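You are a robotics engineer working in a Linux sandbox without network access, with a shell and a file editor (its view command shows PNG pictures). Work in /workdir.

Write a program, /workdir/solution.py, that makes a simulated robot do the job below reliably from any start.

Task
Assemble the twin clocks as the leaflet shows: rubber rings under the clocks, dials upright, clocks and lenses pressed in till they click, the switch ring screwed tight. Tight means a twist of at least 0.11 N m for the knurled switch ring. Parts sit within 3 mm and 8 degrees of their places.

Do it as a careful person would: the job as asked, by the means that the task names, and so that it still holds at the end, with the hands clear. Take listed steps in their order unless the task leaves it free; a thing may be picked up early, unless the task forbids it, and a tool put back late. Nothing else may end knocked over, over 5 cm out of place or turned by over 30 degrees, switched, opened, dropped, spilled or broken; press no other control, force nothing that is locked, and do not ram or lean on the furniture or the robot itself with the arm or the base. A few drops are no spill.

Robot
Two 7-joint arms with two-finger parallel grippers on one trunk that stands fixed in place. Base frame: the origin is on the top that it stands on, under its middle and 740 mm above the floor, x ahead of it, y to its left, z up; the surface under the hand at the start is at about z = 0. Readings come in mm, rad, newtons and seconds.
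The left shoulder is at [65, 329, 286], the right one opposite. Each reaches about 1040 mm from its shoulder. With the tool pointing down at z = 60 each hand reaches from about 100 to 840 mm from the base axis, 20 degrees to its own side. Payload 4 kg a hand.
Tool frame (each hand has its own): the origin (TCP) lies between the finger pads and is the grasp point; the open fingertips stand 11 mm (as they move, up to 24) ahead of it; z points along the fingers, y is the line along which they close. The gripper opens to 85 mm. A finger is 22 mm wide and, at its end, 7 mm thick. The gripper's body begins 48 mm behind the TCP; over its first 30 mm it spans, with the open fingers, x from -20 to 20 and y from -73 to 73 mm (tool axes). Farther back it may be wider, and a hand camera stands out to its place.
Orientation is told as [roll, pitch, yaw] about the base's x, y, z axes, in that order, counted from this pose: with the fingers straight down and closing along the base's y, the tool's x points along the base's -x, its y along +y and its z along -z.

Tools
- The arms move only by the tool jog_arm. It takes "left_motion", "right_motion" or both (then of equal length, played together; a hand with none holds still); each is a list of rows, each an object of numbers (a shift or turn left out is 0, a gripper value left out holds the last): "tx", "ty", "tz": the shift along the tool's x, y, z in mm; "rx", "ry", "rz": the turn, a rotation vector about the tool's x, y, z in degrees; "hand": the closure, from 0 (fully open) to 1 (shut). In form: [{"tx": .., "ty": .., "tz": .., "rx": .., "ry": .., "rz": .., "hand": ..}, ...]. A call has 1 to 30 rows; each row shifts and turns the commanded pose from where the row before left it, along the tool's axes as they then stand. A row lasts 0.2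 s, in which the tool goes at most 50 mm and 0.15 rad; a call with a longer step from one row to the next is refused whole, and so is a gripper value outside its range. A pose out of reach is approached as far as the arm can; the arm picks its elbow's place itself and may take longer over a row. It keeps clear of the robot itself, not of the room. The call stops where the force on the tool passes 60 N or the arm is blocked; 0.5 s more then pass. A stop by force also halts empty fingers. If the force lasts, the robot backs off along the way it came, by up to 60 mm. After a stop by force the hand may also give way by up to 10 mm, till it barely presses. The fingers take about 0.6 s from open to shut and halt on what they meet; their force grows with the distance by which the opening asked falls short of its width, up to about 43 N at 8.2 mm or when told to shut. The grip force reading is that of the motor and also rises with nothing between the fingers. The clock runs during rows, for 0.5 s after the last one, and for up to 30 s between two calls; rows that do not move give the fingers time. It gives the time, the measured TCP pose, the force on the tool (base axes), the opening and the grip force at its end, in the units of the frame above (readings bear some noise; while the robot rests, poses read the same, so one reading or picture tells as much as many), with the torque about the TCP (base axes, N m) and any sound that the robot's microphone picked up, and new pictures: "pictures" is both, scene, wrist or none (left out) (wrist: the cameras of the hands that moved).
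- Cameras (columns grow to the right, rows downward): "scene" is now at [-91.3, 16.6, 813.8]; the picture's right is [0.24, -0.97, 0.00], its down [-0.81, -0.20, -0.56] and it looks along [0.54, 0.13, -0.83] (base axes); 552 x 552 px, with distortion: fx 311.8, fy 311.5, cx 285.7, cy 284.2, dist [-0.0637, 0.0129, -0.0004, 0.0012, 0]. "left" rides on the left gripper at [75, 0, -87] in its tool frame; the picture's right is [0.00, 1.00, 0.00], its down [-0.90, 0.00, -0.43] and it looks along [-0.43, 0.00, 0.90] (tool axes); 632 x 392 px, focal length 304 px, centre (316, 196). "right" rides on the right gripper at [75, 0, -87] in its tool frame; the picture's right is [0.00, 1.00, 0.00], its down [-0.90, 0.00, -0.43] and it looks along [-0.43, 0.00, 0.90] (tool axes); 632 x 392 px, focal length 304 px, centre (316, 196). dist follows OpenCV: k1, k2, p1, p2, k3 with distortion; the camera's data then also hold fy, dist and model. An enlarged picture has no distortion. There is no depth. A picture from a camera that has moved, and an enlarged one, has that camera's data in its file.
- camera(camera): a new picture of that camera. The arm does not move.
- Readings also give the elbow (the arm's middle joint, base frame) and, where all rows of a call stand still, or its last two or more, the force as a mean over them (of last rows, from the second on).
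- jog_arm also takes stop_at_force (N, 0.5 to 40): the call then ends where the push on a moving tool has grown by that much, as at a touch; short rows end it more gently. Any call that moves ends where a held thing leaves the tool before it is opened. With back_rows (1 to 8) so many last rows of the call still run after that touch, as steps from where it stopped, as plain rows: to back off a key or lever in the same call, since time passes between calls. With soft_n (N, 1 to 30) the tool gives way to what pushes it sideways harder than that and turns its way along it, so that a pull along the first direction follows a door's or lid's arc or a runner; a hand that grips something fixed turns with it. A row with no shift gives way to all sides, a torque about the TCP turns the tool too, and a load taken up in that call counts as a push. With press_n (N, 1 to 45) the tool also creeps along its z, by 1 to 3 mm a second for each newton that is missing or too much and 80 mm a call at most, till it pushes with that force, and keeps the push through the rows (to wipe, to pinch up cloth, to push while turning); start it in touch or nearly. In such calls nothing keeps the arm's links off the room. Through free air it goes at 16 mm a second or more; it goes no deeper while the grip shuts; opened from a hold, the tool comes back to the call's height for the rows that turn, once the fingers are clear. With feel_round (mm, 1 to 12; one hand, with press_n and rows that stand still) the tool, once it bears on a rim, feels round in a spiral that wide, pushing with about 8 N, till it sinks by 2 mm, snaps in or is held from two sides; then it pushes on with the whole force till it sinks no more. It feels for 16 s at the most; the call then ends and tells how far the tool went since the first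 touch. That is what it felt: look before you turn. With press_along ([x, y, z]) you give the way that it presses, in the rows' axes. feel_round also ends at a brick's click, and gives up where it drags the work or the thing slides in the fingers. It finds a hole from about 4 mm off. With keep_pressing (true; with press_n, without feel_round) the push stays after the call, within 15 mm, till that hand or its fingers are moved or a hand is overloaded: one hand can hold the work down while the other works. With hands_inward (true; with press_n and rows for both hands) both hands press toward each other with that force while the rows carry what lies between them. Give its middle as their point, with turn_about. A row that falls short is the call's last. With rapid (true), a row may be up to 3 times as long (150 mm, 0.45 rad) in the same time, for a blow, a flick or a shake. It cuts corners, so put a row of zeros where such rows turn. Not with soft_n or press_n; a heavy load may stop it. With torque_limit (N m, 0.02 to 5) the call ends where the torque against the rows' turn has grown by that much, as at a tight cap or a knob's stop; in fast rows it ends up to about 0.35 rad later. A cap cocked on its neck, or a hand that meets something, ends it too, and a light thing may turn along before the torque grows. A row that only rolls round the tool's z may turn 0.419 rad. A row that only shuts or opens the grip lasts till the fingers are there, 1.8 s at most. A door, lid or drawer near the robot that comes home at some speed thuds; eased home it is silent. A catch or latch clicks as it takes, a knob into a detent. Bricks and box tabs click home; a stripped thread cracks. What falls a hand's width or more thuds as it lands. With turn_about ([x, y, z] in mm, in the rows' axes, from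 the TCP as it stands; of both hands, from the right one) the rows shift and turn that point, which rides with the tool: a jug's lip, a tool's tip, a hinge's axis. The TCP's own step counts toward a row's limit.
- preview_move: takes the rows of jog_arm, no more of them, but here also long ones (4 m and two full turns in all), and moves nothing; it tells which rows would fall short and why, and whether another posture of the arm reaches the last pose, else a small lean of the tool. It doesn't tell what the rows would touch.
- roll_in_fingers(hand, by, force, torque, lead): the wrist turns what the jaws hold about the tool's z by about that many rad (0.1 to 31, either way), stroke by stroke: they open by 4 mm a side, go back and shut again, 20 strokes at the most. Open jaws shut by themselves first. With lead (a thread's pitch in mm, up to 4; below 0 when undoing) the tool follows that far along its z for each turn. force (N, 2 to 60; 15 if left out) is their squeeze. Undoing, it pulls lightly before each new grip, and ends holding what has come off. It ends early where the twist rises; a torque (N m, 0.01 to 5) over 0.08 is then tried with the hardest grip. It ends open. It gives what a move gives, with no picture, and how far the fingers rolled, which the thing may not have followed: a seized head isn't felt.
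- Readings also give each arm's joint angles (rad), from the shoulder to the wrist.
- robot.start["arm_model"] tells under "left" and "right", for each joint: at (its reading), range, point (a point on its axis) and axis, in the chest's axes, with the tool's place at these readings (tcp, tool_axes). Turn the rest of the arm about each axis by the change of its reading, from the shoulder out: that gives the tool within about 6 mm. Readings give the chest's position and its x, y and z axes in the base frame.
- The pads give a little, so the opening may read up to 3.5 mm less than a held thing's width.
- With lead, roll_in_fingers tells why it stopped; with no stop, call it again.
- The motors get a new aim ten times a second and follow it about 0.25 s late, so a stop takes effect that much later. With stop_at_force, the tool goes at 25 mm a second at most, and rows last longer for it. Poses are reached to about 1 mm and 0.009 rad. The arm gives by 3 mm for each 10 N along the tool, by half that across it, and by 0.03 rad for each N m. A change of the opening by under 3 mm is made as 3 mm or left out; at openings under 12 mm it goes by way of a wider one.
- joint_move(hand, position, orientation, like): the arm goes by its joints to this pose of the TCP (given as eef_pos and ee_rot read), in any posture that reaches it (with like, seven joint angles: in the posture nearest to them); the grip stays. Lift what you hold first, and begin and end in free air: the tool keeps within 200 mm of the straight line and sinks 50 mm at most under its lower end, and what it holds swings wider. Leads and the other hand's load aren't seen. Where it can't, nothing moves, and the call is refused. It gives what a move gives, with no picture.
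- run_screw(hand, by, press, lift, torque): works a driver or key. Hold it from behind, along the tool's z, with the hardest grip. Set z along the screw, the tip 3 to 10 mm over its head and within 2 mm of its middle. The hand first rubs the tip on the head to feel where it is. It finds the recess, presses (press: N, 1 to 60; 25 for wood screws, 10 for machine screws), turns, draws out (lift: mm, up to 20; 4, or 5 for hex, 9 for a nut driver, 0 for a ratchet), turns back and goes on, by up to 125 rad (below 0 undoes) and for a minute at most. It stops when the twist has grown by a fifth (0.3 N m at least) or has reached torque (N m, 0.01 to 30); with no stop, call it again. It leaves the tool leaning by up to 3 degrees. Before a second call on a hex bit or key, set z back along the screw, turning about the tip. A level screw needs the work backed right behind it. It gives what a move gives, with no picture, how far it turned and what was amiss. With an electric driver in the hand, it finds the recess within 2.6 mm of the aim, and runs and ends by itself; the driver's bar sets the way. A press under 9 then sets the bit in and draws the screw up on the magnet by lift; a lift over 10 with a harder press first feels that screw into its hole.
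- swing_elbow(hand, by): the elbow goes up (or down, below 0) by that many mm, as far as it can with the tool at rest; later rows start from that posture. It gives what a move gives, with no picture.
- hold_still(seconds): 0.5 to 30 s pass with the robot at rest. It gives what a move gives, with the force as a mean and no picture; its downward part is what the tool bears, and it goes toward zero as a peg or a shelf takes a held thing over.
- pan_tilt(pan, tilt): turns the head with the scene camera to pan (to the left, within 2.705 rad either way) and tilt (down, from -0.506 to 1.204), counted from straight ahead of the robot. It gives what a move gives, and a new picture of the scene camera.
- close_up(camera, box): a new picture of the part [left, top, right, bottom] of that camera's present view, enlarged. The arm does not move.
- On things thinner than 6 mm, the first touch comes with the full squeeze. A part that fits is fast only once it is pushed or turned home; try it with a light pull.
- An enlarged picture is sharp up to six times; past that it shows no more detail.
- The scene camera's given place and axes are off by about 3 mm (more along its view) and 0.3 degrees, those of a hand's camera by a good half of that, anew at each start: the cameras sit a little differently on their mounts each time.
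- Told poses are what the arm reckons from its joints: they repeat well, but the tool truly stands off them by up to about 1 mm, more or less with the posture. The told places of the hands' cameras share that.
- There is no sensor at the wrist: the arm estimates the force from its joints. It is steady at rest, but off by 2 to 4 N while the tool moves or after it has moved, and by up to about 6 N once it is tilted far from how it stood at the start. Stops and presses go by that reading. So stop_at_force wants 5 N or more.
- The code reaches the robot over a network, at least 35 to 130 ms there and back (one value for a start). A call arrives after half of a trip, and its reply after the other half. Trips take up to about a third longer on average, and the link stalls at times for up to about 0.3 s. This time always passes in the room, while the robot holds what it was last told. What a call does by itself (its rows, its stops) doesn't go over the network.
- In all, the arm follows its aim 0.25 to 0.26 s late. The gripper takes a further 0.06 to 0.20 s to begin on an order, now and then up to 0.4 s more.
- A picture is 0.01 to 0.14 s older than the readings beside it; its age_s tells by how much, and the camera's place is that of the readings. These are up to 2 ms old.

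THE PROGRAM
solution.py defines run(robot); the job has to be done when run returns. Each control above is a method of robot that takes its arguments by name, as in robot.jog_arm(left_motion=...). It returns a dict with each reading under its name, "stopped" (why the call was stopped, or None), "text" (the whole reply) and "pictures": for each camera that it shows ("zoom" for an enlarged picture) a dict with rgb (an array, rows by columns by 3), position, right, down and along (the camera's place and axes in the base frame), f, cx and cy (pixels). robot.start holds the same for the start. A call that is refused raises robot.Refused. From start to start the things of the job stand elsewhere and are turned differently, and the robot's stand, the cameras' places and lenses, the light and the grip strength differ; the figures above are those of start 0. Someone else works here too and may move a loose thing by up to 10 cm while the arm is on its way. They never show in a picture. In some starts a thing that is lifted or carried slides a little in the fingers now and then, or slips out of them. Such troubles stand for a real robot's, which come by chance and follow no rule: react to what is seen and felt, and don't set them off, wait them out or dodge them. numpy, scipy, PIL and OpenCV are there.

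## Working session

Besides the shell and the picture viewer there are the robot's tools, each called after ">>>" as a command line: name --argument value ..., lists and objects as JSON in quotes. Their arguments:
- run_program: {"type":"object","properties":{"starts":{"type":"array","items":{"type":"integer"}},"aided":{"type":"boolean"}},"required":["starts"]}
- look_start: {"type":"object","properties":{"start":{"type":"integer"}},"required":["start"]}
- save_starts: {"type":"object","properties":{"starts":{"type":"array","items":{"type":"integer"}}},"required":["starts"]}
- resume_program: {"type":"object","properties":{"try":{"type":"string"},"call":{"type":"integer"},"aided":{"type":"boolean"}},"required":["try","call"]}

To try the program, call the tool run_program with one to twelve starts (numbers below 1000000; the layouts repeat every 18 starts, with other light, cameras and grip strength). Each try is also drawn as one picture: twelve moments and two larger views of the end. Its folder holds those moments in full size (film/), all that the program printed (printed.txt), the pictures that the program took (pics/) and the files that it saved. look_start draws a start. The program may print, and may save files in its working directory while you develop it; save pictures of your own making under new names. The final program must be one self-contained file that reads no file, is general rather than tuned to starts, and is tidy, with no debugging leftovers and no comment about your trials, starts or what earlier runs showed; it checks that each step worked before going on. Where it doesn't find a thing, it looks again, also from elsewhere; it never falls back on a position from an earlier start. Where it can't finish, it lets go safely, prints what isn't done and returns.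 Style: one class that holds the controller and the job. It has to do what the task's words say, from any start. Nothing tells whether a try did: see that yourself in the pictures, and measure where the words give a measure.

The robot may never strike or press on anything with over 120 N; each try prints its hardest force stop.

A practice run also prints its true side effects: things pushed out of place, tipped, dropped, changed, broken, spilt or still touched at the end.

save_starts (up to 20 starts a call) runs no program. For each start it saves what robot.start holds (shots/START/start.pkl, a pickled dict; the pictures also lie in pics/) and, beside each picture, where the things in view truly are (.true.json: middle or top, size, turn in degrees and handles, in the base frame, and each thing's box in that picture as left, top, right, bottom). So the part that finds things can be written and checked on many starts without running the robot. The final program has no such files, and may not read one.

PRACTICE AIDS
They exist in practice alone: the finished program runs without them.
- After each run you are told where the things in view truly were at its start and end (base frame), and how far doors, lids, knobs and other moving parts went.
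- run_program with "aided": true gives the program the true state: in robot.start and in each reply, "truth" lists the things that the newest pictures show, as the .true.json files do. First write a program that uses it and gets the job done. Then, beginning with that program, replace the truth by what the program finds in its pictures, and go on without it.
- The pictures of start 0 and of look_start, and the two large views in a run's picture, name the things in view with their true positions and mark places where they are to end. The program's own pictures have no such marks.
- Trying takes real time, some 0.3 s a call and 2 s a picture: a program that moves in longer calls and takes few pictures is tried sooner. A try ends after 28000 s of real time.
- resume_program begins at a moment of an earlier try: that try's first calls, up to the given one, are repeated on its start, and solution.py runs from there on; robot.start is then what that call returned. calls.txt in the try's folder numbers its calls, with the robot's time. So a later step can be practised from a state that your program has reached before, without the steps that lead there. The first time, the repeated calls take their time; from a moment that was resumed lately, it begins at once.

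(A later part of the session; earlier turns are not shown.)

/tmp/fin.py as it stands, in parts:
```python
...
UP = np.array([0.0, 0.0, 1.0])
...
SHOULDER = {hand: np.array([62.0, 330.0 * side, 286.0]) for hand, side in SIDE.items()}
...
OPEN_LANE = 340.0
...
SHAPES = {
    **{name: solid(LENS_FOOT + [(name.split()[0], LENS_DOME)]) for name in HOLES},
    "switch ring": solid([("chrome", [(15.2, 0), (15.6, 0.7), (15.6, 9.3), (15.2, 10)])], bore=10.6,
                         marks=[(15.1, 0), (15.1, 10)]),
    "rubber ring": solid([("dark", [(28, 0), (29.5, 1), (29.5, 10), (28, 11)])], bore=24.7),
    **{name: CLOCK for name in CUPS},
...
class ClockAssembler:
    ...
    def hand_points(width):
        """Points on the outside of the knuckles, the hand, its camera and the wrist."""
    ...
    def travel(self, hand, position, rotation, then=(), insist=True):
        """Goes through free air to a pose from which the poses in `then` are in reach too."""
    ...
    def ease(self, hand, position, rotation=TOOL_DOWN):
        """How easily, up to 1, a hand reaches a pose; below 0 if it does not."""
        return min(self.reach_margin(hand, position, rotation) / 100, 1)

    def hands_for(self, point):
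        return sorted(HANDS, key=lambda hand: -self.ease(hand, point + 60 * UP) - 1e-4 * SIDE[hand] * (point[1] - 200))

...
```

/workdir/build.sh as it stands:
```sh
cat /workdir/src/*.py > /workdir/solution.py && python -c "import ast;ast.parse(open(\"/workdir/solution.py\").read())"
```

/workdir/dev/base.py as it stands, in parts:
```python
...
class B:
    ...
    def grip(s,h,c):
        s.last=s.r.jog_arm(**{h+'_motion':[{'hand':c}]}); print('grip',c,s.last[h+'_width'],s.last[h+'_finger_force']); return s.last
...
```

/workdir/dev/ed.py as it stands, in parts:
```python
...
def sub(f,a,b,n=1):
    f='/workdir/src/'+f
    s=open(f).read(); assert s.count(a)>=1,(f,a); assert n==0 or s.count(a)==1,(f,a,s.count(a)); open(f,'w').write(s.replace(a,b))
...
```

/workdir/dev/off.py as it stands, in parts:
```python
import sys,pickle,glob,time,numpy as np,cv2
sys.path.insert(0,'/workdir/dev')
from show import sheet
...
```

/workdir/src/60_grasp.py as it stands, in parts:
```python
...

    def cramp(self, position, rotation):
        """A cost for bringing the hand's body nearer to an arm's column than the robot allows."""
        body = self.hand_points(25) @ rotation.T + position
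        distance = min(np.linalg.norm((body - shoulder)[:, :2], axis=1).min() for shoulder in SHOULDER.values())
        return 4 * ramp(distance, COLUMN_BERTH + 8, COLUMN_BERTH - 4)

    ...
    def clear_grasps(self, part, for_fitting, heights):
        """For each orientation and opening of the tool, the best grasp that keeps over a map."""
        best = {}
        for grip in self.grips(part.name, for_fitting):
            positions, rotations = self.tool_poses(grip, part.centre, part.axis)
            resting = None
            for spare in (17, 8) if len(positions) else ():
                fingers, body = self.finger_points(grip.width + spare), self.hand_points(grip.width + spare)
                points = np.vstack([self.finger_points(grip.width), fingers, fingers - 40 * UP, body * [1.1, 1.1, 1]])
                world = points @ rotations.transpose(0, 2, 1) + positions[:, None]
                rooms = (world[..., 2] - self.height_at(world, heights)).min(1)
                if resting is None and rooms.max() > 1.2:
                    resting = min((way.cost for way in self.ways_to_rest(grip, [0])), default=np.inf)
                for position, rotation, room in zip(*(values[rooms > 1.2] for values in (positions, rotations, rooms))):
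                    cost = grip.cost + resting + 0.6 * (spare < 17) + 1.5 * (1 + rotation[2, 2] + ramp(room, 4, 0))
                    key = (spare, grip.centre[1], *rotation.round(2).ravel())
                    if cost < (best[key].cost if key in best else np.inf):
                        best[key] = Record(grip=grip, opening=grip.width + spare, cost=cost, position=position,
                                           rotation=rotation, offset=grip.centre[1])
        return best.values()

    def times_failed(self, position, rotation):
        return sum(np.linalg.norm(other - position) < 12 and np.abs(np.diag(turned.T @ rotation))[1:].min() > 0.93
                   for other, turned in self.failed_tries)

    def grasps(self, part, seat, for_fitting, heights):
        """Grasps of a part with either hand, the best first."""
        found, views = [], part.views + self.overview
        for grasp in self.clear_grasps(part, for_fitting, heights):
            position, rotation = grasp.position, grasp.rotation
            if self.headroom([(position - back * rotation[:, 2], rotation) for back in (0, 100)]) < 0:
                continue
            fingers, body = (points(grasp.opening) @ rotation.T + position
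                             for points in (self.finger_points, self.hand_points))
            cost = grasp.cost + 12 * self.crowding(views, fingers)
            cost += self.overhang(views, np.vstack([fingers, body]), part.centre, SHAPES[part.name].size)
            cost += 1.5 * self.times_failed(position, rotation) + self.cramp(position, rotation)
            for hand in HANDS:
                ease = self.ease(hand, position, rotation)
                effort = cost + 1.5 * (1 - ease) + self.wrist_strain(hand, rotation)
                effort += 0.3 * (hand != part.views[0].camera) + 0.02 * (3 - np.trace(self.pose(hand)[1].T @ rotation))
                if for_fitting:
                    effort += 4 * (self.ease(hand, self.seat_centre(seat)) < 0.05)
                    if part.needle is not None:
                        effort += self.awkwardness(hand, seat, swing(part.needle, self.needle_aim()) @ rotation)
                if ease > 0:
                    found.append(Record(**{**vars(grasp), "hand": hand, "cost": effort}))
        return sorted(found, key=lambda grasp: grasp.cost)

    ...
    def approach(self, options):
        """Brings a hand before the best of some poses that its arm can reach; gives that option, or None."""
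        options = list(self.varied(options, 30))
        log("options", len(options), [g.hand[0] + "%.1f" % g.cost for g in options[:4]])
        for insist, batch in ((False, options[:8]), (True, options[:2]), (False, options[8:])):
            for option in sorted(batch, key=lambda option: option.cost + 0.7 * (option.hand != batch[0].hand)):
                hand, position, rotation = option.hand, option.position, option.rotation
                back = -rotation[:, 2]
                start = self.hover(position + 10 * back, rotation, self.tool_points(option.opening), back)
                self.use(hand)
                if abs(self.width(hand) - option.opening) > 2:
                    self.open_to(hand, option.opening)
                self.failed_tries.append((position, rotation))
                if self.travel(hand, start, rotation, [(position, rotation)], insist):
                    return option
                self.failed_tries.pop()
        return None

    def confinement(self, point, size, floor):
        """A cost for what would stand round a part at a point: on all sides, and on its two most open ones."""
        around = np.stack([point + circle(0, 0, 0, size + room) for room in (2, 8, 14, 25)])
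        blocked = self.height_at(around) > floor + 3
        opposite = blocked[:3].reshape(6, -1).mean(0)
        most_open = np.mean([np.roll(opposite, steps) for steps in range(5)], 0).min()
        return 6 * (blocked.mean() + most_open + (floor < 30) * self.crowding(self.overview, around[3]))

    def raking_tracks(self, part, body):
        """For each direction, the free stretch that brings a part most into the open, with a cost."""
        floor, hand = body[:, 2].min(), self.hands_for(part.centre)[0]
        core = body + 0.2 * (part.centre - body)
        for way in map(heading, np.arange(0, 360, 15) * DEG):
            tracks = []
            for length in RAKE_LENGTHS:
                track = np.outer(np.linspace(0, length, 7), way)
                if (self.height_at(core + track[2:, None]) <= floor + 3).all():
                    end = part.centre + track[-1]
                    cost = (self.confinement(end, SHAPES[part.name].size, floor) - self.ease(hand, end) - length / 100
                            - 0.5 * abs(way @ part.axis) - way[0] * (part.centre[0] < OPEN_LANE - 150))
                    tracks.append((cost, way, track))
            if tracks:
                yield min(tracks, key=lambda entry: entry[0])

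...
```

```bash
cd /workdir; cat src/30_vision.py; sed -n 1,200p src/06_models.py
```

```text
    # ---------------------------------------------------------------- vision

    def balance(self, views):
        """Sets a camera's colour gains: roughly by the green mat, then by the wood of the board."""
        camera = views[0].camera
        bench = lattice(*(np.arange(low, high, 3) for low, high in BENCH_AREA.T), [BOARD_TOP])
        colours = np.vstack([sample(view.image, self.project(view, bench)) for view in views])
        mat = colours[(np.log(colours + 1.0) @ [-0.5, 1, -0.5] > 0.14) & (colours[:, 1] > 50)]
        if len(mat) > 300:
            self.gain[camera] = (MAT / np.median(mat, 0)).astype(np.float32)
        wood = colours[self.shade(Record(camera=camera, image=colours[:, None]), "wood").ravel() > 0.9]
        if len(wood) > 300:
            self.gain[camera] = (WOOD / np.median(wood, 0)).astype(np.float32)

    def log_colour(self, view):
        """Balanced colours on a log scale; glare that fills all three channels stays white."""
        gain = self.gain[view.camera]
        return np.log(np.minimum(view.image * gain, 250 * gain.min()) + np.float32(12))

    def shade(self, view, name):
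        """How surely, from 0 to 1, each pixel has a certain shade."""
        red, green, blue = cv2.split(self.log_colour(view))
        warm, cold = red - green, blue - green
        light = np.maximum(np.maximum(red, green), blue)
        dark = ramp(light, np.log(95), np.log(65))
        plain = ramp(np.maximum(np.abs(warm + 0.02) * 0.8, np.abs(cold + 0.2 * warm)), 0.105, 0.06)
        wood = ramp(warm, -0.04, 0.02) * ramp(cold, -0.07, -0.11) * ramp(red - blue, 0.9, 0.7) * (1 - dark)
        mat = ramp(warm, -0.08, -0.14) * ramp(np.minimum(-warm, -cold), 0.45, 0.33) * ramp(cold, 0.1, 0.03)
        colours = {"green": ramp(np.minimum(-warm, -cold), 0.25, 0.45), "blue": ramp(cold, 0.35, 0.55),
                   "orange": ramp(red - blue, 0.75, 1.05) * ramp(warm, 0.15, 0.3)}
        return {
            "dark": dark * ramp(np.hypot(warm, cold), 0.3, 0.18),
            "dim": ramp(light, np.log(130), np.log(100)) * ramp(np.hypot(warm, cold), 0.2, 0.12),
            "metal": 0.5 + 0.5 * plain,
            "chrome": 0.5 + 0.5 * plain,
            "grey": plain * ramp(light, np.log(60), np.log(80)),
            "wood": wood,
            "taken": 1 - np.maximum(wood, mat),
            "colourless": 1 - np.maximum.reduce([wood, mat, *colours.values()]),
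            **colours,
        }[name]

    def redrawn(self, view, point, half_size, grain, along=None):
        """A view turned to a point or to a direction, centred on the point, at so many mm a pixel."""
        along = unit(point - view.position) if along is None else along
        aim = swing(UP, view.axes.T @ along)
        new = Record(camera=view.camera, told=view.told, aim=view.aim @ aim, grain=grain, centre=np.zeros(2),
                     position=view.position, axes=view.axes @ aim, focal=(point - view.position) @ along / grain)
        size = 2 * int(half_size / grain) + 1
        new.centre = size // 2 - self.project(new, point)
        source, target = (np.array([[v.focal, 0, v.centre[0]], [0, v.focal, v.centre[1]], [0, 0, 1]])
                          for v in (view, new))
        warp = target @ aim.T @ np.linalg.inv(source)
        smooth = cv2.GaussianBlur(view.image.astype(np.float32), None, max(0.5 * view.focal / new.focal, 0.7))
        new.image = cv2.warpPerspective(smooth, warp, (size, size), borderMode=cv2.BORDER_REPLICATE)
        new.seen = cv2.warpPerspective(view.seen, warp, (size, size))
        return new

    def features(self, view, shades, blur):
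        """Edges by their doubled direction, then the wanted shades, as layers of one picture."""
        colour = self.log_colour(view)
        across, down = (cv2.Sobel(colour, -1, *order) / 4 for order in ((1, 0), (0, 1)))
        strength = np.sqrt((across ** 2 + down ** 2).sum(-1)) + 1e-6
        weight = (1 - np.exp(-(strength / 0.2) ** 1.5)) / strength ** 2
        layers = [weight * (across ** 2 - down ** 2).sum(-1), weight * 2 * (across * down).sum(-1)]
        layers += [2 * self.shade(view, name) - 1 for name in shades]
        stack = np.dstack(layers) * view.seen[..., None]
        return cv2.GaussianBlur(stack.astype(np.float32), None, blur)

    def edge_normals(self, view, points, tangents):
        pixels = self.project(view, points)
        step = self.project(view, points + 0.1 * tangents) - pixels
        return pixels, unit(step[:, ::-1] * [1, -1] + 1e-12), np.linalg.norm(step, axis=1) * 10 * view.grain

    def pattern(self, view, edges, patches):
        """Pixels, with weights for the layers of the features, for some edges and shaded patches."""
        pixels, normals, lengths = self.edge_normals(view, *edges[:2])
        weights = np.zeros((len(pixels), 2 + len(patches)))
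        weights[:, 0], weights[:, 1] = normals[:, 0] ** 2 - normals[:, 1] ** 2, 2 * normals[:, 0] * normals[:, 1]
        weights *= (edges[2] * lengths / lengths.sum())[:, None]
        for layer, (points, shares) in enumerate(patches, 2):
            pixels = np.vstack([pixels, self.project(view, points)])
            weights = np.vstack([weights, np.outer(shares, np.arange(weights.shape[1]) == layer)])
        return pixels, weights

    def votes(self, view, features, pattern, anchor, places):
        """How well a pattern, made for a thing at an anchor, fits with the thing at other places."""
        offsets = (pattern[0] - self.project(view, anchor)).round().astype(int)
        half = np.abs(offsets).max()
        kernel = np.zeros((2 * half + 1, 2 * half + 1, features.shape[2]), np.float32)
        np.add.at(kernel, (offsets[:, 1] + half, offsets[:, 0] + half), pattern[1])
        padded = cv2.copyMakeBorder(features, *[half] * 4, cv2.BORDER_CONSTANT)
        return sample(cv2.matchTemplate(padded, kernel, cv2.TM_CCORR), self.project(view, places))

    def nearest_edges(self, view, points, tangents, reach):
        """For points on a model's edges: where the picture has its edge, and how clear that is."""
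        pixels, normals, _ = self.edge_normals(view, points, tangents)
        steps = np.arange(-round(reach / view.grain) - 1, round(reach / view.grain) + 1.1, 0.5)
        line = pixels[:, None] + normals[:, None] * steps[:, None]
        colour = sample(self.log_colour(view), line)
        seen = sample(view.seen, line).min(1) > 0.99
        contrast = np.linalg.norm(colour[:, 4:] - colour[:, :-4], axis=2)
        peak = np.zeros_like(contrast)
        peak[:, 1:-1] = (contrast[:, 1:-1] >= np.maximum(contrast[:, 2:], contrast[:, :-2])) * contrast[:, 1:-1]
        best = (np.sqrt(peak) * (1 - 0.6 * (steps[2:-2] / steps[-1]) ** 2)).argmax(1)
        clear = ramp(peak[np.arange(len(best)), best], 0.04, 0.16) * seen
        return pixels + normals * steps[2:-2][best, None], normals, clear, seen

    def fit_edges(self, views, model, values, reaches, slack):
        """Draws a model's edges onto those of the pictures; `slack` is how far each value may be expected to go.

        model(view, values, edges) gives the view as the values correct it, and the edges' points and tangents
        in the room; it picks the edges anew when they are None, and gives them back as its last result.
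        """
        start = values = np.array(values, float)
        for reach in reaches:
            misses, slopes, clear, in_view = [], [], [], 0
            for view in views:
                corrected, points, tangents, edges = model(view, values, None)
                found, normals, clarity, seen = self.nearest_edges(corrected, points, tangents, reach)
                miss = [((self.project(*model(view, values + nudge, edges)[:2]) - found) * normals).sum(1) * view.grain
                        for nudge in np.vstack([0 * values, np.diag(slack) * 1e-3])]
                misses.append(miss[0])
                slopes.append((np.array(miss[1:]) - miss[0]).T * 1e3)
                clear.append(clarity)
                in_view += seen.sum()
            misses, slopes, clear = map(np.concatenate, (misses, slopes, clear))
            left = misses
            for _ in range(4):
                weights = clear / (1 + (left / (0.3 * reach)) ** 2) * 150 * len(views) / len(misses)
                change = -np.linalg.solve((slopes.T * weights) @ slopes + np.eye(len(values)),
                                          (slopes.T * weights) @ misses + (values - start) / slack)
                left = misses + slopes @ change
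            values = values + change * slack
        return values, float(clear @ (np.abs(left) < 0.5 * reach) / max(in_view, len(clear) / 8))



def flat_model(loops, **patches):
    """A thing that stands flat: its edges, and for some shades the points that have and that lack them."""
    return Record(edges=along_loops(loops, 3.0), shades=list(patches), patches=[
        (np.vstack([inside, outside]), np.r_[np.full(len(inside), 0.5 / len(inside)),
                                             np.full(len(outside), -0.5 / len(outside))])
        for inside, outside in patches.values()])


def border(*sides):
    return along_loops([rectangle(*sides)], 6.0)[0]


def on_leaflet(points):
    return points[:, :1] * [np.sin(LEAFLET_LEAN), 0, np.cos(LEAFLET_LEAN)] + points[:, 1:2] * [0, 1, 0]


ROBOT_BLOCKS = [circle(*SHOULDER[hand][:2], 390, COLUMN_RADIUS) for hand in HANDS]
ROBOT_BLOCKS += [rectangle(x - 54, x, y - 29, y + 29, 90) for x, y, _ in SHOULDER.values()]
ROBOT_BLOCKS += [circle(-20, 0, 800, 50), rectangle(-20, 72, -32, 32, 90)]

# The housing's x runs from the switch to the cups, the board's and the leaflet's away from the robot.
HOLES = {"green lens": (-16.0, 36.0), "orange lens": (-16.0, 0.0), "blue lens": (-16.0, -36.0)}
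CUPS = {"black clock": (50.0, 50.0), "white clock": (50.0, -50.0)}
SWITCH, RECESS = (-67.0, 0.0), (20.0, 0.0)
BAR_TOP, SWITCH_TOP, CUP_LEDGE, CUP_RIM = 77.3, 95.0, 94.0, 100.0
HOUSING_BODY = np.array([(x, y, 64.0) for x, y in ((-93, -24), (-2, -86), (72, -86), (72, 86), (-2, 86), (-93, 24))])
HOUSING_BLOCKS = ([rectangle(-93, 90, -92, 92, 26), HOUSING_BODY, rectangle(-39, -4, -54, 54, BAR_TOP),
                   circle(*SWITCH, SWITCH_TOP, 13)] + [circle(*cup, CUP_RIM, 35) for cup in CUPS.values()])
BOARD = flat_model([rectangle(-110, 110, -280, 280, BOARD_TOP)],
                   wood=(border(-102, 102, -272, 272, BOARD_TOP), border(-124, 124, -294, 294, BOARD_TOP)))
LENS_HOLDER = rectangle(-75, -45, 120, 260, 26)
LEAFLET = flat_model([on_leaflet(rectangle(0, 297, -210, 210, 0))],
                     grey=(on_leaflet(border(7, 120, -203, 203, 0)), on_leaflet(border(-10, 120, -220, 220, 0))))


def solid(pieces, bore=0.0, marks=()):
    """A round part from convex pieces along its axis, each a shade and a profile of (radius, height)."""
    profile = np.array([corner for _, corners in pieces for corner in corners], float)
    shape = Record(bore=bore, profile=profile, radius=profile[:, 0].max(), height=profile[-1, 1], rims=[], skins={})
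    shape.size = np.hypot(shape.radius, shape.height / 2)
    middle = UP * shape.height / 2
    spacing = min(shape.radius - bore, shape.height) / 5
    for shade, corners in pieces:
        shape.rims.append(np.vstack([circle(0, 0, z, r) for r, z in corners]) - middle)
        section = np.array([(bore, 0, corners[0][1]), *[(r, 0, z) for r, z in corners], (bore, 0, corners[-1][1])])
        for (r, _, z), (outward, _, upward) in zip(*along_loops([section], spacing)):
            if shade and r > 0.3:
                ring = circle(0, 0, z, r, int(np.ceil(2 * np.pi * r / spacing)))
                normals = np.column_stack([ring[:, :2] / r * upward, np.full(len(ring), -outward)])
                shape.skins.setdefault(shade, []).append(np.hstack([ring - middle, normals * spacing ** 2]))
    shape.skins = {shade: np.vstack(rings) for shade, rings in shape.skins.items()}
    shape.corners = np.vstack(shape.rims)
    marks = [*marks, (bore, 0), (bore, shape.height)] if bore else marks
    shape.marks = [circle(0, 0, z, r) - middle for r, z in marks]
    shape.area = np.pi * (shape.radius ** 2 - bore ** 2)
    return shape


LENS_FOOT = [("dark", [(5.0, 0), (5.6, 1.2), (5.6, 10)]), (None, [(9, 10), (9, 13)])]
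LENS_DOME = [(8.5, 13), (8.5, 19.4), (5, 23), (0.1, 24)]
CLOCK = solid([("metal", [(23.5, 0), (23.5, 34)]), ("metal", [(27.7, 34), (27.7, 45.5), (27, 47.9)]),
               ("metal", [(24.9, 47.9), (24.9, 48)])], marks=[(2.7, 48)])
SHAPES = {
    **{name: solid(LENS_FOOT + [(name.split()[0], LENS_DOME)]) for name in HOLES},
    "switch ring": solid([("chrome", [(15.2, 0), (15.6, 0.7), (15.6, 9.3), (15.2, 10)])], bore=10.6,
                         marks=[(15.1, 0), (15.1, 10)]),
    "rubber ring": solid([("dark", [(28, 0), (29.5, 1), (29.5, 10), (28, 11)])], bore=24.7),
    **{name: CLOCK for name in CUPS},
}

KIND = {name: name.split()[1] if name in HOLES or name in CUPS else name for name in SHAPES}

# What shows a part from afar: a shade, the band of radii that has it, the bands that are bare,
# how high that is, and the score that is worth a closer look.
STEM_SIGN = ("colourless", (0, 7), [(15, 20)], 12, 0.8)
SIGNS = {
    **{name: [(name.split()[0], (0, 6), [(16, 22)], 15, 0.15), STEM_SIGN] for name in HOLES},
    "switch ring": [("taken", (11, 15), [(0, 6), (20, 25)], 8, 0.4), ("taken", (0, 9), [(22, 27)], 14, 0.5)],
    "rubber ring": [("dark", (23, 30), [(0, 12), (37, 42)], 6, 0.5), ("dark", (0, 26), [(36, 42)], 16, 0.4)],
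    **{name: [("taken", (0, 22), [(38, 46)], 36, 0.7)] for name in CUPS},
}

# How a part is held: the width between the pads, their offset from its axis, the band of heights over its foot
# that they bear on, how high the fingertips are while it is fitted, the force that sets it in, and the tilts
# at which it may be laid down on the way to standing it up.
HOLDS = {
    "lens": Record(width=17.6, offset=0, band=(10, 19), tips=12, force=25, lying=(70, 90, 110)),
    "switch ring": Record(width=31, offset=0, band=(1, 9), tips=2, force=8, lying=(80, 90)),
    "rubber ring": Record(width=6.7, offset=26, band=(1, 10), tips=6, force=8, lying=(60, 70)),
    "clock": Record(width=56, offset=0, band=(34, 45), tips=36, force=28, lying=(70, 90, 110)),
}
NEEDLE_AT_REST = 135 * DEG
TIGHTENING_TORQUE, THREAD_PITCH = 0.2, 1.0
BETWEEN_BORE_AND_CHAMFER = 11.2
RAKE_LENGTHS = (60, 30, 20, 10)
SKIRTING_RADIUS, SIGHTING_OFFSET = 140.0, 50.0
ROUNDS_PER_SEAT, TIME_ALLOWED = 12, 5000.0

# The leaflet's steps: where each part goes, the height at which its foot enters, and that at which it rests.
SEATS = (
    [Record(label=name, part=name, at=at, mouth=BAR_TOP, foot=67.0) for name, at in HOLES.items()]
    + [Record(label="switch ring", part="switch ring", at=SWITCH, mouth=SWITCH_TOP, foot=86.0)]
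    + [Record(label="rubber ring under the " + name, part="rubber ring", at=at, mouth=CUP_RIM, foot=CUP_LEDGE + 0.5)
       for name, at in CUPS.items()]
    + [Record(label=name, part=name, at=at, mouth=CUP_LEDGE + 11.5, foot=71.0) for name, at in CUPS.items()])


def housing_model(fitted=()):
    """The housing as it looks from above with some of its seats filled."""
    filled = {seat.at: KIND[seat.part] for seat in fitted}
    rims = {hole: [(BAR_TOP, 6.0)] for hole in HOLES.values()}
    rims.update({cup: [(CUP_RIM, 33.8), (CUP_RIM - 1.4, 30.4), (CUP_LEDGE, 24.7)] for cup in CUPS.values()})
    rims[SWITCH] = [(SWITCH_TOP, 9.1)]
    tops = {"lens": [], "switch ring": [(96, 15.3)], "rubber ring": [(CUP_RIM, 33.8), (102, 29.5)],
            "clock": [(118, 27.4), (119, 24.9)]}
    rims.update({at: tops[kind] for at, kind in filled.items()})
    loops = [circle(*at, z, radius) for at in rims for z, radius in rims[at]]
    return flat_model(
        [rectangle(-39, -4, -54, 54, BAR_TOP)] + loops,
        dim=(lattice(np.arange(-32, -6, 4), np.arange(-50, 51, 4), [BAR_TOP]), border(-53, 8, -66, 66, 66)),
        grey=tuple(along_loops([HOUSING_BODY * scale], 4.0)[0] for scale in ([0.85, 0.85, 1], [1.25, 1.25, 0.7])))
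```

```bash
cd /workdir; python - <<'E'
import sys; sys.path.insert(0,'/workdir/dev')
from ed import sub
sub('60_grasp.py','''    def cramp(self, position, rotation):
        """A cost for bringing the hand's body nearer to an arm's column than the robot allows."""
        body = self.hand_points(25) @ rotation.T + position
        distance = min(np.linalg.norm((body - shoulder)[:, :2], axis=1).min() for shoulder in SHOULDER.values())
''','''    def cramp(self, positions, rotation):
        """A cost for bringing the hand's body nearer to an arm's column than the robot allows."""
        body = self.hand_points(25) @ rotation.T + positions[..., None, :]
        distance = min(np.linalg.norm((body - shoulder)[..., :2], axis=-1).min() for shoulder in SHOULDER.values())
''')
sub('60_grasp.py','''self.times_failed(position, rotation) + self.cramp(position, rotation)
                    strokes''','''self.times_failed(position, rotation) + self.cramp(position + track, rotation)
                    strokes''')
sub('60_grasp.py','''        """For each direction, the free stretch that brings a part most into the open, with a cost."""
        floor, hand = body[:, 2].min(), self.hands_for(part.centre)[0]
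        core = body + 0.2 * (part.centre - body)
''','''        """For each direction, the free stretch that brings a part most into the open, with a cost.

        A part that lies on its side may roll off instead of sliding along."""
        floor, hand = body[:, 2].min(), self.hands_for(part.centre)[0]
        core, rolling = body + 0.2 * (part.centre - body), np.cross(UP, part.axis)
''')
sub('60_grasp.py','''                    end = part.centre + track[-1]
                    cost = (self.confinement(end, SHAPES[part.name].size, floor) - self.ease(hand, end) - length / 100
                            - 0.5 * abs(way @ part.axis) - way[0] * (part.centre[0] < OPEN_LANE - 150))
''','''                    ends = part.centre + [track[-1], rolling * np.clip(track[-1] @ rolling, -20, 20)]
                    cost = sum(self.confinement(end, SHAPES[part.name].size, floor) for end in ends)
                    cost -= (self.ease(hand, ends[0]) + length / 100 + 0.5 * abs(way @ part.axis)
                             + way[0] * (part.centre[0] < OPEN_LANE - 150))
''')
sub('60_grasp.py','''                if self.travel(hand, start, rotation, [(position, rotation)], insist):
                    return option''','''                then = [(position + share * option.stretch, rotation) for share in (0, 0.6)]
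                if self.travel(hand, start, rotation, then, insist):
                    return option''')
sub('60_grasp.py','''rotation=rotation, offset=grip.centre[1])''','''rotation=rotation, offset=grip.centre[1], stretch=np.zeros(3))''')
E
cat dev/t20.py; python final.py /tmp/fin.py; time python dev/t20.py /tmp/fin.py
```

```text
import sys,time,importlib.util,numpy as np
sp=importlib.util.spec_from_file_location('S',sys.argv[1]); S=importlib.util.module_from_spec(sp); sp.loader.exec_module(S)
np.set_printoptions(precision=2,suppress=True,linewidth=200)
class R:
    class Refused(Exception): pass
    start={'clock':0.0,'left_eef_pos':[350,560,180],'left_ee_rot':[0,0,1.2],'right_eef_pos':[150,200,150],'right_ee_rot':[0,0,-1.2]}
A=S.ClockAssembler(R()); A.board=np.array([271,50,0.]); A.housing=np.array([269,50,0.]); A.leaflet=np.array([478,43,0.08]); A.draw_maps()
A.crowding=lambda v,p:0
C=np.array([62,330.])
def d(o):
    b=A.hand_points(25)@o.rotation.T+o.position; return np.linalg.norm(b[:,:2]-C,axis=1).min()
for c,h in (((41.6,270.8,9),-33),((37,281,9),-20),((37,281,9),160),((62,274,9),0),((105,295,9),50),((118,330,9),90),((105,368,9),-50),((20,285,9),-45)):
    part=S.Record(name='orange lens',centre=np.array(c,float),axis=S.heading(h*S.DEG),views=[S.Record(camera='right')],needle=None)
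    print(c,h)
    for k,f in (('grasp',lambda:A.grasps(part,S.SEATS[1],False,A.heights)),('erode',lambda:A.grasps(part,S.SEATS[1],False,S.cv2.erode(A.heights,np.ones((3,3),np.uint8))-4)),('rake',lambda:A.raking_strokes(part))):
        t=time.time(); o=list(A.varied(f(),30))
        print('  ',k,len(o),'%.1fs'%(time.time()-t),'ok-ish',sum(d(x)>58 for x in o),'first8',sum(d(x)>58 for x in o[:8]))
        for x in o[:2]: print('       ',x.hand[0],'%.1f d=%.0f'%(x.cost,d(x)),x.position.round(),x.rotation[:,2],x.rotation[:,0],(x.stretch.round(),x.on_top) if k=='rake' else (x.grip.centre.round(1),x.opening))
2011 lines; long: []
debug left: []
attrs never read: set()
(41.6, 270.8, 9) -33
   grasp 1 3.1s ok-ish 1 first8 1
        r 8.3 d=63 [ 37. 263.  28.] [ 0.23  0.35 -0.91] [-0.49 -0.76 -0.42] (array([ 0. ,  0. , 20.9]), np.float64(41.0))
   erode 3 3.1s ok-ish 2 first8 2
        r 6.8 d=66 [ 36. 262.  27.] [ 0.27  0.42 -0.87] [-0.47 -0.73 -0.5 ] (array([ 0. ,  0. , 20.9]), np.float64(41.0))
        l 7.6 d=69 [ 35. 261.  26.] [ 0.31  0.48 -0.82] [-0.45 -0.69 -0.57] (array([ 0. ,  0. , 20.9]), np.float64(41.0))
   rake 30 4.1s ok-ish 30 first8 8
        r -2.8 d=70 [  4. 278.  28.] [ 0.6   0.35 -0.72] [-0.64  0.74 -0.18] (array([ 42., -42.,   0.]), False)
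        r -2.8 d=70 [  4. 278.  28.] [ 0.6   0.35 -0.72] [ 0.64 -0.74  0.18] (array([ 42., -42.,   0.]), False)
(37, 281, 9) -20
   grasp 0 3.1s ok-ish 0 first8 0
   erode 1 3.1s ok-ish 1 first8 1
        r 7.3 d=65 [ 32. 267.  25.] [ 0.17  0.47 -0.87] [-0.3  -0.81 -0.5 ] (array([-5. ,  0. , 20.9]), np.float64(41.0))
   rake 30 2.0s ok-ish 16 first8 7
        r -1.3 d=72 [ -4. 281.  29.] [ 0.6   0.35 -0.72] [-0.74  0.57 -0.35] (array([ 52., -30.,   0.]), False)
        r -1.3 d=72 [ -4. 281.  29.] [ 0.6   0.35 -0.72] [ 0.74 -0.57  0.35] (array([ 52., -30.,   0.]), False)
(37, 281, 9) 160
   grasp 0 3.2s ok-ish 0 first8 0
   erode 1 3.2s ok-ish 1 first8 1
        r 7.3 d=65 [ 32. 267.  25.] [ 0.17  0.47 -0.87] [-0.3  -0.81 -0.5 ] (array([-5. ,  0. , 20.9]), np.float64(41.0))
   rake 24 2.0s ok-ish 8 first8 6
        r -0.7 d=70 [ -2. 282.  29.] [ 0.6   0.35 -0.72] [-0.74  0.57 -0.35] (array([ 52., -30.,   0.]), False)
        r -0.7 d=70 [ -2. 282.  29.] [ 0.6   0.35 -0.72] [ 0.74 -0.57  0.35] (array([ 52., -30.,   0.]), False)
(62, 274, 9) 0
   grasp 0 3.0s ok-ish 0 first8 0
   erode 2 3.8s ok-ish 1 first8 1
        r 6.5 d=65 [ 62. 262.  26.] [ 0.    0.57 -0.82] [ 0.   -0.82 -0.57] (array([ 0. ,  0. , 20.9]), np.float64(41.0))
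        r 9.1 d=56 [ 62. 266.  25.] [ 0.    0.34 -0.94] [ 0.   -0.94 -0.34] (array([-2.5,  0. , 17.9]), np.float64(41.0))
   rake 30 2.9s ok-ish 24 first8 8
        r -2.5 d=67 [ 31. 264.  30.] [ 0.26  0.46 -0.85] [-0.19 -0.84 -0.51] (array([ 58., -16.,   0.]), False)
        r -2.5 d=66 [ 34. 264.  30.] [ 0.    0.53 -0.85] [-0.26 -0.82 -0.51] (array([ 58., -16.,   0.]), False)
(105, 295, 9) 50
   grasp 0 2.4s ok-ish 0 first8 0
   erode 4 2.0s ok-ish 3 first8 3
        r 6.1 d=69 [116. 286.  24.] [-0.59  0.49 -0.64] [-0.49  0.41  0.77] (array([-2.5,  0. , 20.9]), np.float64(41.0))
        r 6.1 d=64 [114. 287.  26.] [-0.44  0.37 -0.82] [ 0.63 -0.53 -0.57] (array([ 0. ,  0. , 20.9]), np.float64(41.0))
   rake 30 1.7s ok-ish 30 first8 8
        r -1.5 d=68 [133. 308.  29.] [-0.46  0.26 -0.85] [ 0.73 -0.42 -0.53] (array([-30., -52.,   0.]), False)
        r -1.3 d=63 [132. 313.  28.] [-0.6   0.35 -0.72] [0.32 0.93 0.18] (array([-16., -58.,   0.]), False)
(118, 330, 9) 90
   grasp 0 2.4s ok-ish 0 first8 0
   erode 5 2.0s ok-ish 4 first8 4
        l 6.9 d=78 [135. 330.  22.] [-0.87  0.   -0.5 ] [-0.5  -0.    0.87] (array([-2.5,  0. , 20.9]), np.float64(41.0))
        r 7.2 d=65 [130. 330.  26.] [-0.57  0.   -0.82] [ 0.82  0.   -0.57] (array([ 0. ,  0. , 20.9]), np.float64(41.0))
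   rake 30 1.3s ok-ish 30 first8 8
        r -1.3 d=67 [128. 299.  30.] [-0.46  0.26 -0.85] [ 0.84 -0.19 -0.51] (array([16., 58.,  0.]), False)
        r -0.8 d=65 [134. 352.  31.] [-0.46  0.26 -0.85] [ 0.89  0.07 -0.46] (array([ -0., -60.,   0.]), False)
(105, 368, 9) -50
   grasp 0 1.6s ok-ish 0 first8 0
   erode 3 1.7s ok-ish 3 first8 3
        l 6.6 d=80 [118. 379.  22.] [-0.66 -0.56 -0.5 ] [-0.38 -0.32  0.87] (array([-2.5,  0. , 20.9]), np.float64(41.0))
        l 7.2 d=71 [115. 376.  26.] [-0.54 -0.45 -0.71] [ 0.54  0.45 -0.71] (array([ 2.5,  0. , 20.9]), np.float64(41.0))
   rake 30 1.4s ok-ish 30 first8 8
        l -0.4 d=76 [ 93. 400.  28.] [-0.35 -0.6  -0.72] [ 0.36  0.62 -0.69] (array([ 26., -15.,   0.]), False)
        l -0.4 d=74 [ 86. 402.  30.] [-0.   -0.69 -0.72] [ 0.5   0.62 -0.6 ] (array([ 26., -15.,   0.]), False)
(20, 285, 9) -45
   grasp 0 1.6s ok-ish 0 first8 0
   erode 0 1.6s ok-ish 0 first8 0
   rake 30 1.4s ok-ish 30 first8 8
        r -1.7 d=72 [-15. 290.  29.] [ 0.6   0.35 -0.72] [0.47 0.57 0.67] (array([ 42., -42.,   0.]), False)
        r -1.5 d=65 [-10. 290.  29.] [ 0.26  0.46 -0.85] [-0.73  0.67  0.14] (array([ 42., -42.,   0.]), False)
real	0m58.855s
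user	0m55.248s
sys	0m0.279s
```

```bash
cd /workdir; sh build.sh; grep -n "^PRESET" solution.py
```

```text
2109:PRESET, LAST = 0, 2
```

>>> run_program --starts '[1020,30,210,66,84,102,120,138]'

```text
start 1020: the program ran to its end; ended at 243 s after 167 calls; force stops 0; side effects: none; picture: runs/047_start1020/film.png
truly, at the start (base frame, mm): clock housing middle [269.0, 50.0, 59.0], turned -90.0 degrees; rubber mounting ring middle [311.0, 285.0, 24.0], turned -90.0 degrees; rubber mounting ring middle [357.0, 198.0, 24.0], turned -106.0 degrees; green lamp lens middle [253.0, 232.0, 30.0], turned -126.0 degrees; orange lamp lens middle [41.0, 271.0, 9.0], turned -124.0 degrees; blue lamp lens middle [131.0, 284.0, 12.0], turned 42.0 degrees; black speedometer middle [271.0, -198.0, 42.0], turned -69.0 degrees; white rev counter middle [316.0, -95.0, 42.0], turned -115.0 degrees; knurled switch ring middle [216.0, -130.0, 23.0], turned -90.0 degrees; clocks leaflet middle [546.0, 42.0, 133.0], turned -85.0 degrees; clock parts board middle [271.0, 50.0, 13.0], turned -90.0 degrees
truly, at the end (base frame, mm): clock housing middle [269.0, 50.0, 59.0], turned -90.0 degrees; rubber mounting ring middle [311.0, 285.0, 24.0], turned -90.0 degrees; rubber mounting ring middle [357.0, 198.0, 24.0], turned -106.0 degrees; green lamp lens middle [253.0, 86.0, 79.0], turned 147.0 degrees; orange lamp lens middle [253.0, 50.0, 79.0], turned -154.0 degrees; blue lamp lens middle [131.0, 284.0, 12.0], turned 42.0 degrees; black speedometer middle [323.0, -180.0, 42.0], turned -71.0 degrees; white rev counter middle [316.0, -95.0, 42.0], turned -115.0 degrees; knurled switch ring middle [216.0, -130.0, 23.0], turned -90.0 degrees; yellow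 duster middle [309.0, -493.0, 22.0], its own corners [[368.0, -470.0, 5.0], [415.0, -534.0, 17.0], [259.0, -435.0, 43.0], [304.0, -403.0, 1.0]], 20% lying open; water tub middle [466.0, 550.0, 28.0], turned -90.0 degrees
The twin clocks are assembled.

start 30: the program ran to its end; ended at 519 s after 324 calls; force stops 0; side effects: none; picture: runs/047_start30/film.png
truly, at the start (base frame, mm): clock housing middle [269.0, 50.0, 59.0], turned -90.0 degrees; rubber mounting ring middle [311.0, 285.0, 24.0], turned -90.0 degrees; rubber mounting ring middle [357.0, 198.0, 24.0], turned -106.0 degrees; green lamp lens middle [253.0, 232.0, 30.0], turned -125.0 degrees; orange lamp lens middle [41.0, 271.0, 9.0], turned -124.0 degrees; blue lamp lens middle [131.0, 284.0, 12.0], turned 42.0 degrees; black speedometer middle [271.0, -198.0, 42.0], turned -69.0 degrees; white rev counter middle [316.0, -95.0, 42.0], turned -115.0 degrees; knurled switch ring middle [216.0, -130.0, 23.0], turned -90.0 degrees; clocks leaflet middle [546.0, 43.0, 133.0], turned -85.0 degrees; clock parts board middle [271.0, 50.0, 13.0], turned -90.0 degrees
truly, at the end (base frame, mm): clock housing middle [269.0, 50.0, 59.0], turned -90.0 degrees; rubber mounting ring middle [311.0, 285.0, 24.0], turned -90.0 degrees; rubber mounting ring middle [357.0, 198.0, 24.0], turned -106.0 degrees; green lamp lens middle [253.0, 86.0, 79.0], turned 145.0 degrees; orange lamp lens middle [253.0, 50.0, 79.0], turned -90.0 degrees; blue lamp lens middle [131.0, 284.0, 12.0], turned 42.0 degrees; black speedometer middle [271.0, -198.0, 42.0], turned -69.0 degrees; white rev counter middle [316.0, -95.0, 42.0], turned -115.0 degrees; knurled switch ring middle [216.0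, -130.0, 23.0], turned -90.0 degrees; yellow duster middle [309.0, -493.0, 22.0], its own corners [[368.0, -470.0, 5.0], [415.0, -534.0, 17.0], [259.0, -435.0, 43.0], [304.0, -403.0, 1.0]], 20% lying open; water tub middle [466.0, 550.0, 28.0], turned -90.0 degrees
The twin clocks are assembled.

start 210: the program ran to its end; ended at 282 s after 187 calls; force stops 0; side effects: none; picture: runs/047_start210/film.png
truly, at the start (base frame, mm): clock housing middle [269.0, 50.0, 59.0], turned -90.0 degrees; rubber mounting ring middle [311.0, 285.0, 24.0], turned -90.0 degrees; rubber mounting ring middle [357.0, 198.0, 24.0], turned -106.0 degrees; green lamp lens middle [253.0, 232.0, 30.0], turned -125.0 degrees; orange lamp lens middle [41.0, 271.0, 9.0], turned -124.0 degrees; blue lamp lens middle [131.0, 284.0, 12.0], turned 42.0 degrees; black speedometer middle [271.0, -198.0, 42.0], turned -69.0 degrees; white rev counter middle [316.0, -95.0, 42.0], turned -115.0 degrees; knurled switch ring middle [216.0, -130.0, 23.0], turned -90.0 degrees; clocks leaflet middle [546.0, 43.0, 133.0], turned -85.0 degrees; water tub middle [466.0, 550.0, 28.0], turned -90.0 degrees; clock parts board middle [271.0, 50.0, 13.0], turned -90.0 degrees
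truly, at the end (base frame, mm): clock housing middle [269.0, 50.0, 59.0], turned -90.0 degrees; rubber mounting ring middle [311.0, 285.0, 24.0], turned -90.0 degrees; rubber mounting ring middle [357.0, 198.0, 24.0], turned -106.0 degrees; green lamp lens middle [253.0, 86.0, 79.0], turned 143.0 degrees; orange lamp lens middle [253.0, 50.0, 79.0], turned -108.0 degrees; blue lamp lens middle [131.0, 284.0, 12.0], turned 42.0 degrees; black speedometer middle [271.0, -198.0, 42.0], turned -69.0 degrees; white rev counter middle [316.0, -95.0, 42.0], turned -115.0 degrees; knurled switch ring middle [216.0, -130.0, 23.0], turned -90.0 degrees; yellow duster middle [309.0, -493.0, 22.0], its own corners [[368.0, -470.0, 5.0], [415.0, -534.0, 17.0], [259.0, -435.0, 43.0], [304.0, -403.0, 1.0]], 20% lying open; water tub middle [466.0, 550.0, 28.0], turned -90.0 degrees
The twin clocks are assembled.

start 66: the program ran to its end; ended at 354 s after 228 calls; force stops 0; side effects: none; picture: runs/047_start66/film.png
truly, at the start (base frame, mm): clock housing middle [269.0, 50.0, 59.0], turned -90.0 degrees; rubber mounting ring middle [311.0, 285.0, 24.0], turned -90.0 degrees; rubber mounting ring middle [357.0, 198.0, 24.0], turned -106.0 degrees; green lamp lens middle [253.0, 232.0, 30.0], turned -125.0 degrees; orange lamp lens middle [41.0, 271.0, 9.0], turned -124.0 degrees; blue lamp lens middle [131.0, 284.0, 12.0], turned 42.0 degrees; black speedometer middle [271.0, -198.0, 42.0], turned -69.0 degrees; white rev counter middle [316.0, -95.0, 42.0], turned -115.0 degrees; knurled switch ring middle [216.0, -130.0, 23.0], turned -90.0 degrees; clocks leaflet middle [546.0, 43.0, 133.0], turned -85.0 degrees; clock parts board middle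 [271.0, 50.0, 13.0], turned -90.0 degrees
truly, at the end (base frame, mm): clock housing middle [269.0, 50.0, 59.0], turned -90.0 degrees; rubber mounting ring middle [311.0, 285.0, 24.0], turned -90.0 degrees; rubber mounting ring middle [357.0, 198.0, 24.0], turned -106.0 degrees; green lamp lens middle [253.0, 86.0, 79.0], turned 144.0 degrees; orange lamp lens middle [253.0, 50.0, 79.0], turned -167.0 degrees; blue lamp lens middle [131.0, 284.0, 12.0], turned 42.0 degrees; black speedometer middle [271.0, -198.0, 42.0], turned -69.0 degrees; white rev counter middle [316.0, -95.0, 42.0], turned -115.0 degrees; knurled switch ring middle [216.0, -130.0, 23.0], turned -90.0 degrees; yellow duster middle [309.0, -493.0, 22.0], its own corners [[368.0, -470.0, 5.0], [415.0, -534.0, 17.0], [259.0, -435.0, 43.0], [304.0, -403.0, 1.0]], 20% lying open; water tub middle [466.0, 550.0, 28.0], turned -90.0 degrees
The twin clocks are assembled.

start 84: the program ran to its end; ended at 266 s after 173 calls; force stops 0; side effects: none; picture: runs/047_start84/film.png
truly, at the start (base frame, mm): clock housing middle [269.0, 50.0, 59.0], turned -90.0 degrees; rubber mounting ring middle [311.0, 285.0, 24.0], turned -90.0 degrees; rubber mounting ring middle [357.0, 198.0, 24.0], turned -106.0 degrees; green lamp lens middle [253.0, 232.0, 30.0], turned -126.0 degrees; orange lamp lens middle [41.0, 271.0, 9.0], turned -124.0 degrees; blue lamp lens middle [131.0, 284.0, 12.0], turned 42.0 degrees; black speedometer middle [271.0, -198.0, 42.0], turned -69.0 degrees; white rev counter middle [316.0, -95.0, 42.0], turned -115.0 degrees; knurled switch ring middle [216.0, -130.0, 23.0], turned -90.0 degrees; clocks leaflet middle [546.0, 42.0, 133.0],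 turned -85.0 degrees; clock parts board middle [271.0, 50.0, 13.0], turned -90.0 degrees; water tub middle [466.0, 550.0, 28.0], turned -90.0 degrees
truly, at the end (base frame, mm): clock housing middle [269.0, 50.0, 59.0], turned -90.0 degrees; rubber mounting ring middle [311.0, 285.0, 24.0], turned -90.0 degrees; rubber mounting ring middle [357.0, 198.0, 24.0], turned -106.0 degrees; green lamp lens middle [253.0, 86.0, 79.0], turned 100.0 degrees; orange lamp lens middle [253.0, 50.0, 79.0], turned 123.0 degrees; blue lamp lens middle [131.0, 284.0, 12.0], turned 42.0 degrees; black speedometer middle [271.0, -198.0, 42.0], turned -69.0 degrees; white rev counter middle [316.0, -95.0, 42.0], turned -115.0 degrees; knurled switch ring middle [216.0, -130.0, 23.0], turned -90.0 degrees; yellow duster middle [309.0, -493.0, 22.0], its own corners [[368.0, -470.0, 5.0], [415.0, -534.0, 17.0], [259.0, -435.0, 43.0], [304.0, -403.0, 1.0]], 20% lying open; water tub middle [466.0, 550.0, 28.0], turned -90.0 degrees
The twin clocks are assembled.

start 102: the program ran to its end; ended at 418 s after 250 calls; force stops 0; side effects: none; picture: runs/047_start102/film.png
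truly, at the start (base frame, mm): clock housing middle [269.0, 50.0, 59.0], turned -90.0 degrees; rubber mounting ring middle [311.0, 285.0, 24.0], turned -90.0 degrees; rubber mounting ring middle [357.0, 198.0, 24.0], turned -106.0 degrees; green lamp lens middle [253.0, 232.0, 30.0], turned -125.0 degrees; orange lamp lens middle [41.0, 271.0, 9.0], turned -124.0 degrees; blue lamp lens middle [131.0, 284.0, 12.0], turned 42.0 degrees; black speedometer middle [271.0, -198.0, 42.0], turned -69.0 degrees; white rev counter middle [316.0, -95.0, 42.0], turned -115.0 degrees; knurled switch ring middle [216.0, -130.0, 23.0], turned -90.0 degrees; clocks leaflet middle [546.0, 43.0, 133.0], turned -85.0 degrees; clock parts board middle [271.0, 50.0, 13.0], turned -90.0 degrees; yellow duster middle [309.0, -493.0, 22.0], its own corners [[368.0, -470.0, 5.0], [415.0, -534.0, 17.0], [259.0, -435.0, 43.0], [304.0, -403.0, 1.0]], 20% lying open
truly, at the end (base frame, mm): clock housing middle [269.0, 50.0, 59.0], turned -90.0 degrees; rubber mounting ring middle [311.0, 285.0, 24.0], turned -90.0 degrees; rubber mounting ring middle [357.0, 198.0, 24.0], turned -106.0 degrees; green lamp lens middle [253.0, 86.0, 79.0], turned 146.0 degrees; orange lamp lens middle [253.0, 50.0, 79.0], turned -169.0 degrees; blue lamp lens middle [131.0, 284.0, 12.0], turned 42.0 degrees; black speedometer middle [271.0, -198.0, 42.0], turned -69.0 degrees; white rev counter middle [316.0, -95.0, 42.0], turned -115.0 degrees; knurled switch ring middle [216.0, -130.0, 23.0], turned -90.0 degrees; yellow duster middle [309.0, -493.0, 22.0], its own corners [[368.0, -470.0, 5.0], [415.0, -534.0, 17.0], [259.0, -435.0, 43.0], [304.0, -403.0, 1.0]], 20% lying open; water tub middle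 [466.0, 550.0, 28.0], turned -90.0 degrees
The twin clocks are assembled.

start 120: the program ran to its end; ended at 256 s after 171 calls; force stops 0; side effects: none; picture: runs/047_start120/film.png
truly, at the start (base frame, mm): clock housing middle [269.0, 50.0, 59.0], turned -90.0 degrees; rubber mounting ring middle [311.0, 285.0, 24.0], turned -90.0 degrees; rubber mounting ring middle [357.0, 198.0, 24.0], turned -106.0 degrees; green lamp lens middle [253.0, 232.0, 30.0], turned -126.0 degrees; orange lamp lens middle [41.0, 271.0, 9.0], turned -124.0 degrees; blue lamp lens middle [131.0, 284.0, 12.0], turned 42.0 degrees; black speedometer middle [271.0, -198.0, 42.0], turned -69.0 degrees; white rev counter middle [316.0, -95.0, 42.0], turned -115.0 degrees; knurled switch ring middle [216.0, -130.0, 23.0], turned -90.0 degrees; clocks leaflet middle [546.0, 42.0, 133.0], turned -85.0 degrees; clock parts board middle [271.0, 50.0, 13.0], turned -90.0 degrees
truly, at the end (base frame, mm): clock housing middle [269.0, 50.0, 59.0], turned -90.0 degrees; rubber mounting ring middle [311.0, 285.0, 24.0], turned -90.0 degrees; rubber mounting ring middle [357.0, 198.0, 24.0], turned -106.0 degrees; green lamp lens middle [253.0, 86.0, 79.0], turned 145.0 degrees; orange lamp lens middle [253.0, 50.0, 79.0], turned 120.0 degrees; blue lamp lens middle [131.0, 284.0, 12.0], turned 42.0 degrees; black speedometer middle [271.0, -198.0, 42.0], turned -69.0 degrees; white rev counter middle [316.0, -95.0, 42.0], turned -115.0 degrees; knurled switch ring middle [216.0, -130.0, 23.0], turned -90.0 degrees; yellow duster middle [309.0, -493.0, 22.0], its own corners [[368.0, -470.0, 5.0], [415.0, -534.0, 17.0], [259.0, -435.0, 43.0], [304.0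, -403.0, 1.0]], 20% lying open; water tub middle [466.0, 550.0, 28.0], turned -90.0 degrees
The twin clocks are assembled.

start 138: the program ran to its end; ended at 397 s after 244 calls; force stops 0; side effects: none; picture: runs/047_start138/film.png
truly, at the start (base frame, mm): clock housing middle [269.0, 50.0, 59.0], turned -90.0 degrees; rubber mounting ring middle [311.0, 285.0, 24.0], turned -90.0 degrees; rubber mounting ring middle [357.0, 198.0, 24.0], turned -106.0 degrees; green lamp lens middle [253.0, 232.0, 30.0], turned -126.0 degrees; orange lamp lens middle [41.0, 271.0, 9.0], turned -124.0 degrees; blue lamp lens middle [131.0, 284.0, 12.0], turned 42.0 degrees; black speedometer middle [271.0, -198.0, 42.0], turned -69.0 degrees; white rev counter middle [316.0, -95.0, 42.0], turned -115.0 degrees; knurled switch ring middle [216.0, -130.0, 23.0], turned -90.0 degrees; clocks leaflet middle [546.0, 42.0, 133.0], turned -85.0 degrees; clock parts board middle [271.0, 50.0, 13.0], turned -90.0 degrees
truly, at the end (base frame, mm): clock housing middle [269.0, 50.0, 59.0], turned -90.0 degrees; rubber mounting ring middle [311.0, 285.0, 24.0], turned -90.0 degrees; rubber mounting ring middle [357.0, 198.0, 24.0], turned -106.0 degrees; green lamp lens middle [253.0, 86.0, 79.0], turned 145.0 degrees; orange lamp lens middle [253.0, 50.0, 79.0], turned -111.0 degrees; blue lamp lens middle [131.0, 284.0, 12.0], turned 42.0 degrees; black speedometer middle [271.0, -198.0, 42.0], turned -69.0 degrees; white rev counter middle [316.0, -95.0, 42.0], turned -115.0 degrees; knurled switch ring middle [216.0, -130.0, 23.0], turned -90.0 degrees; yellow duster middle [309.0, -493.0, 22.0], its own corners [[368.0, -470.0, 5.0], [415.0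, -534.0, 17.0], [259.0, -435.0, 43.0], [304.0, -403.0, 1.0]], 20% lying open; water tub middle [466.0, 550.0, 28.0], turned -90.0 degrees
The twin clocks are assembled.
```

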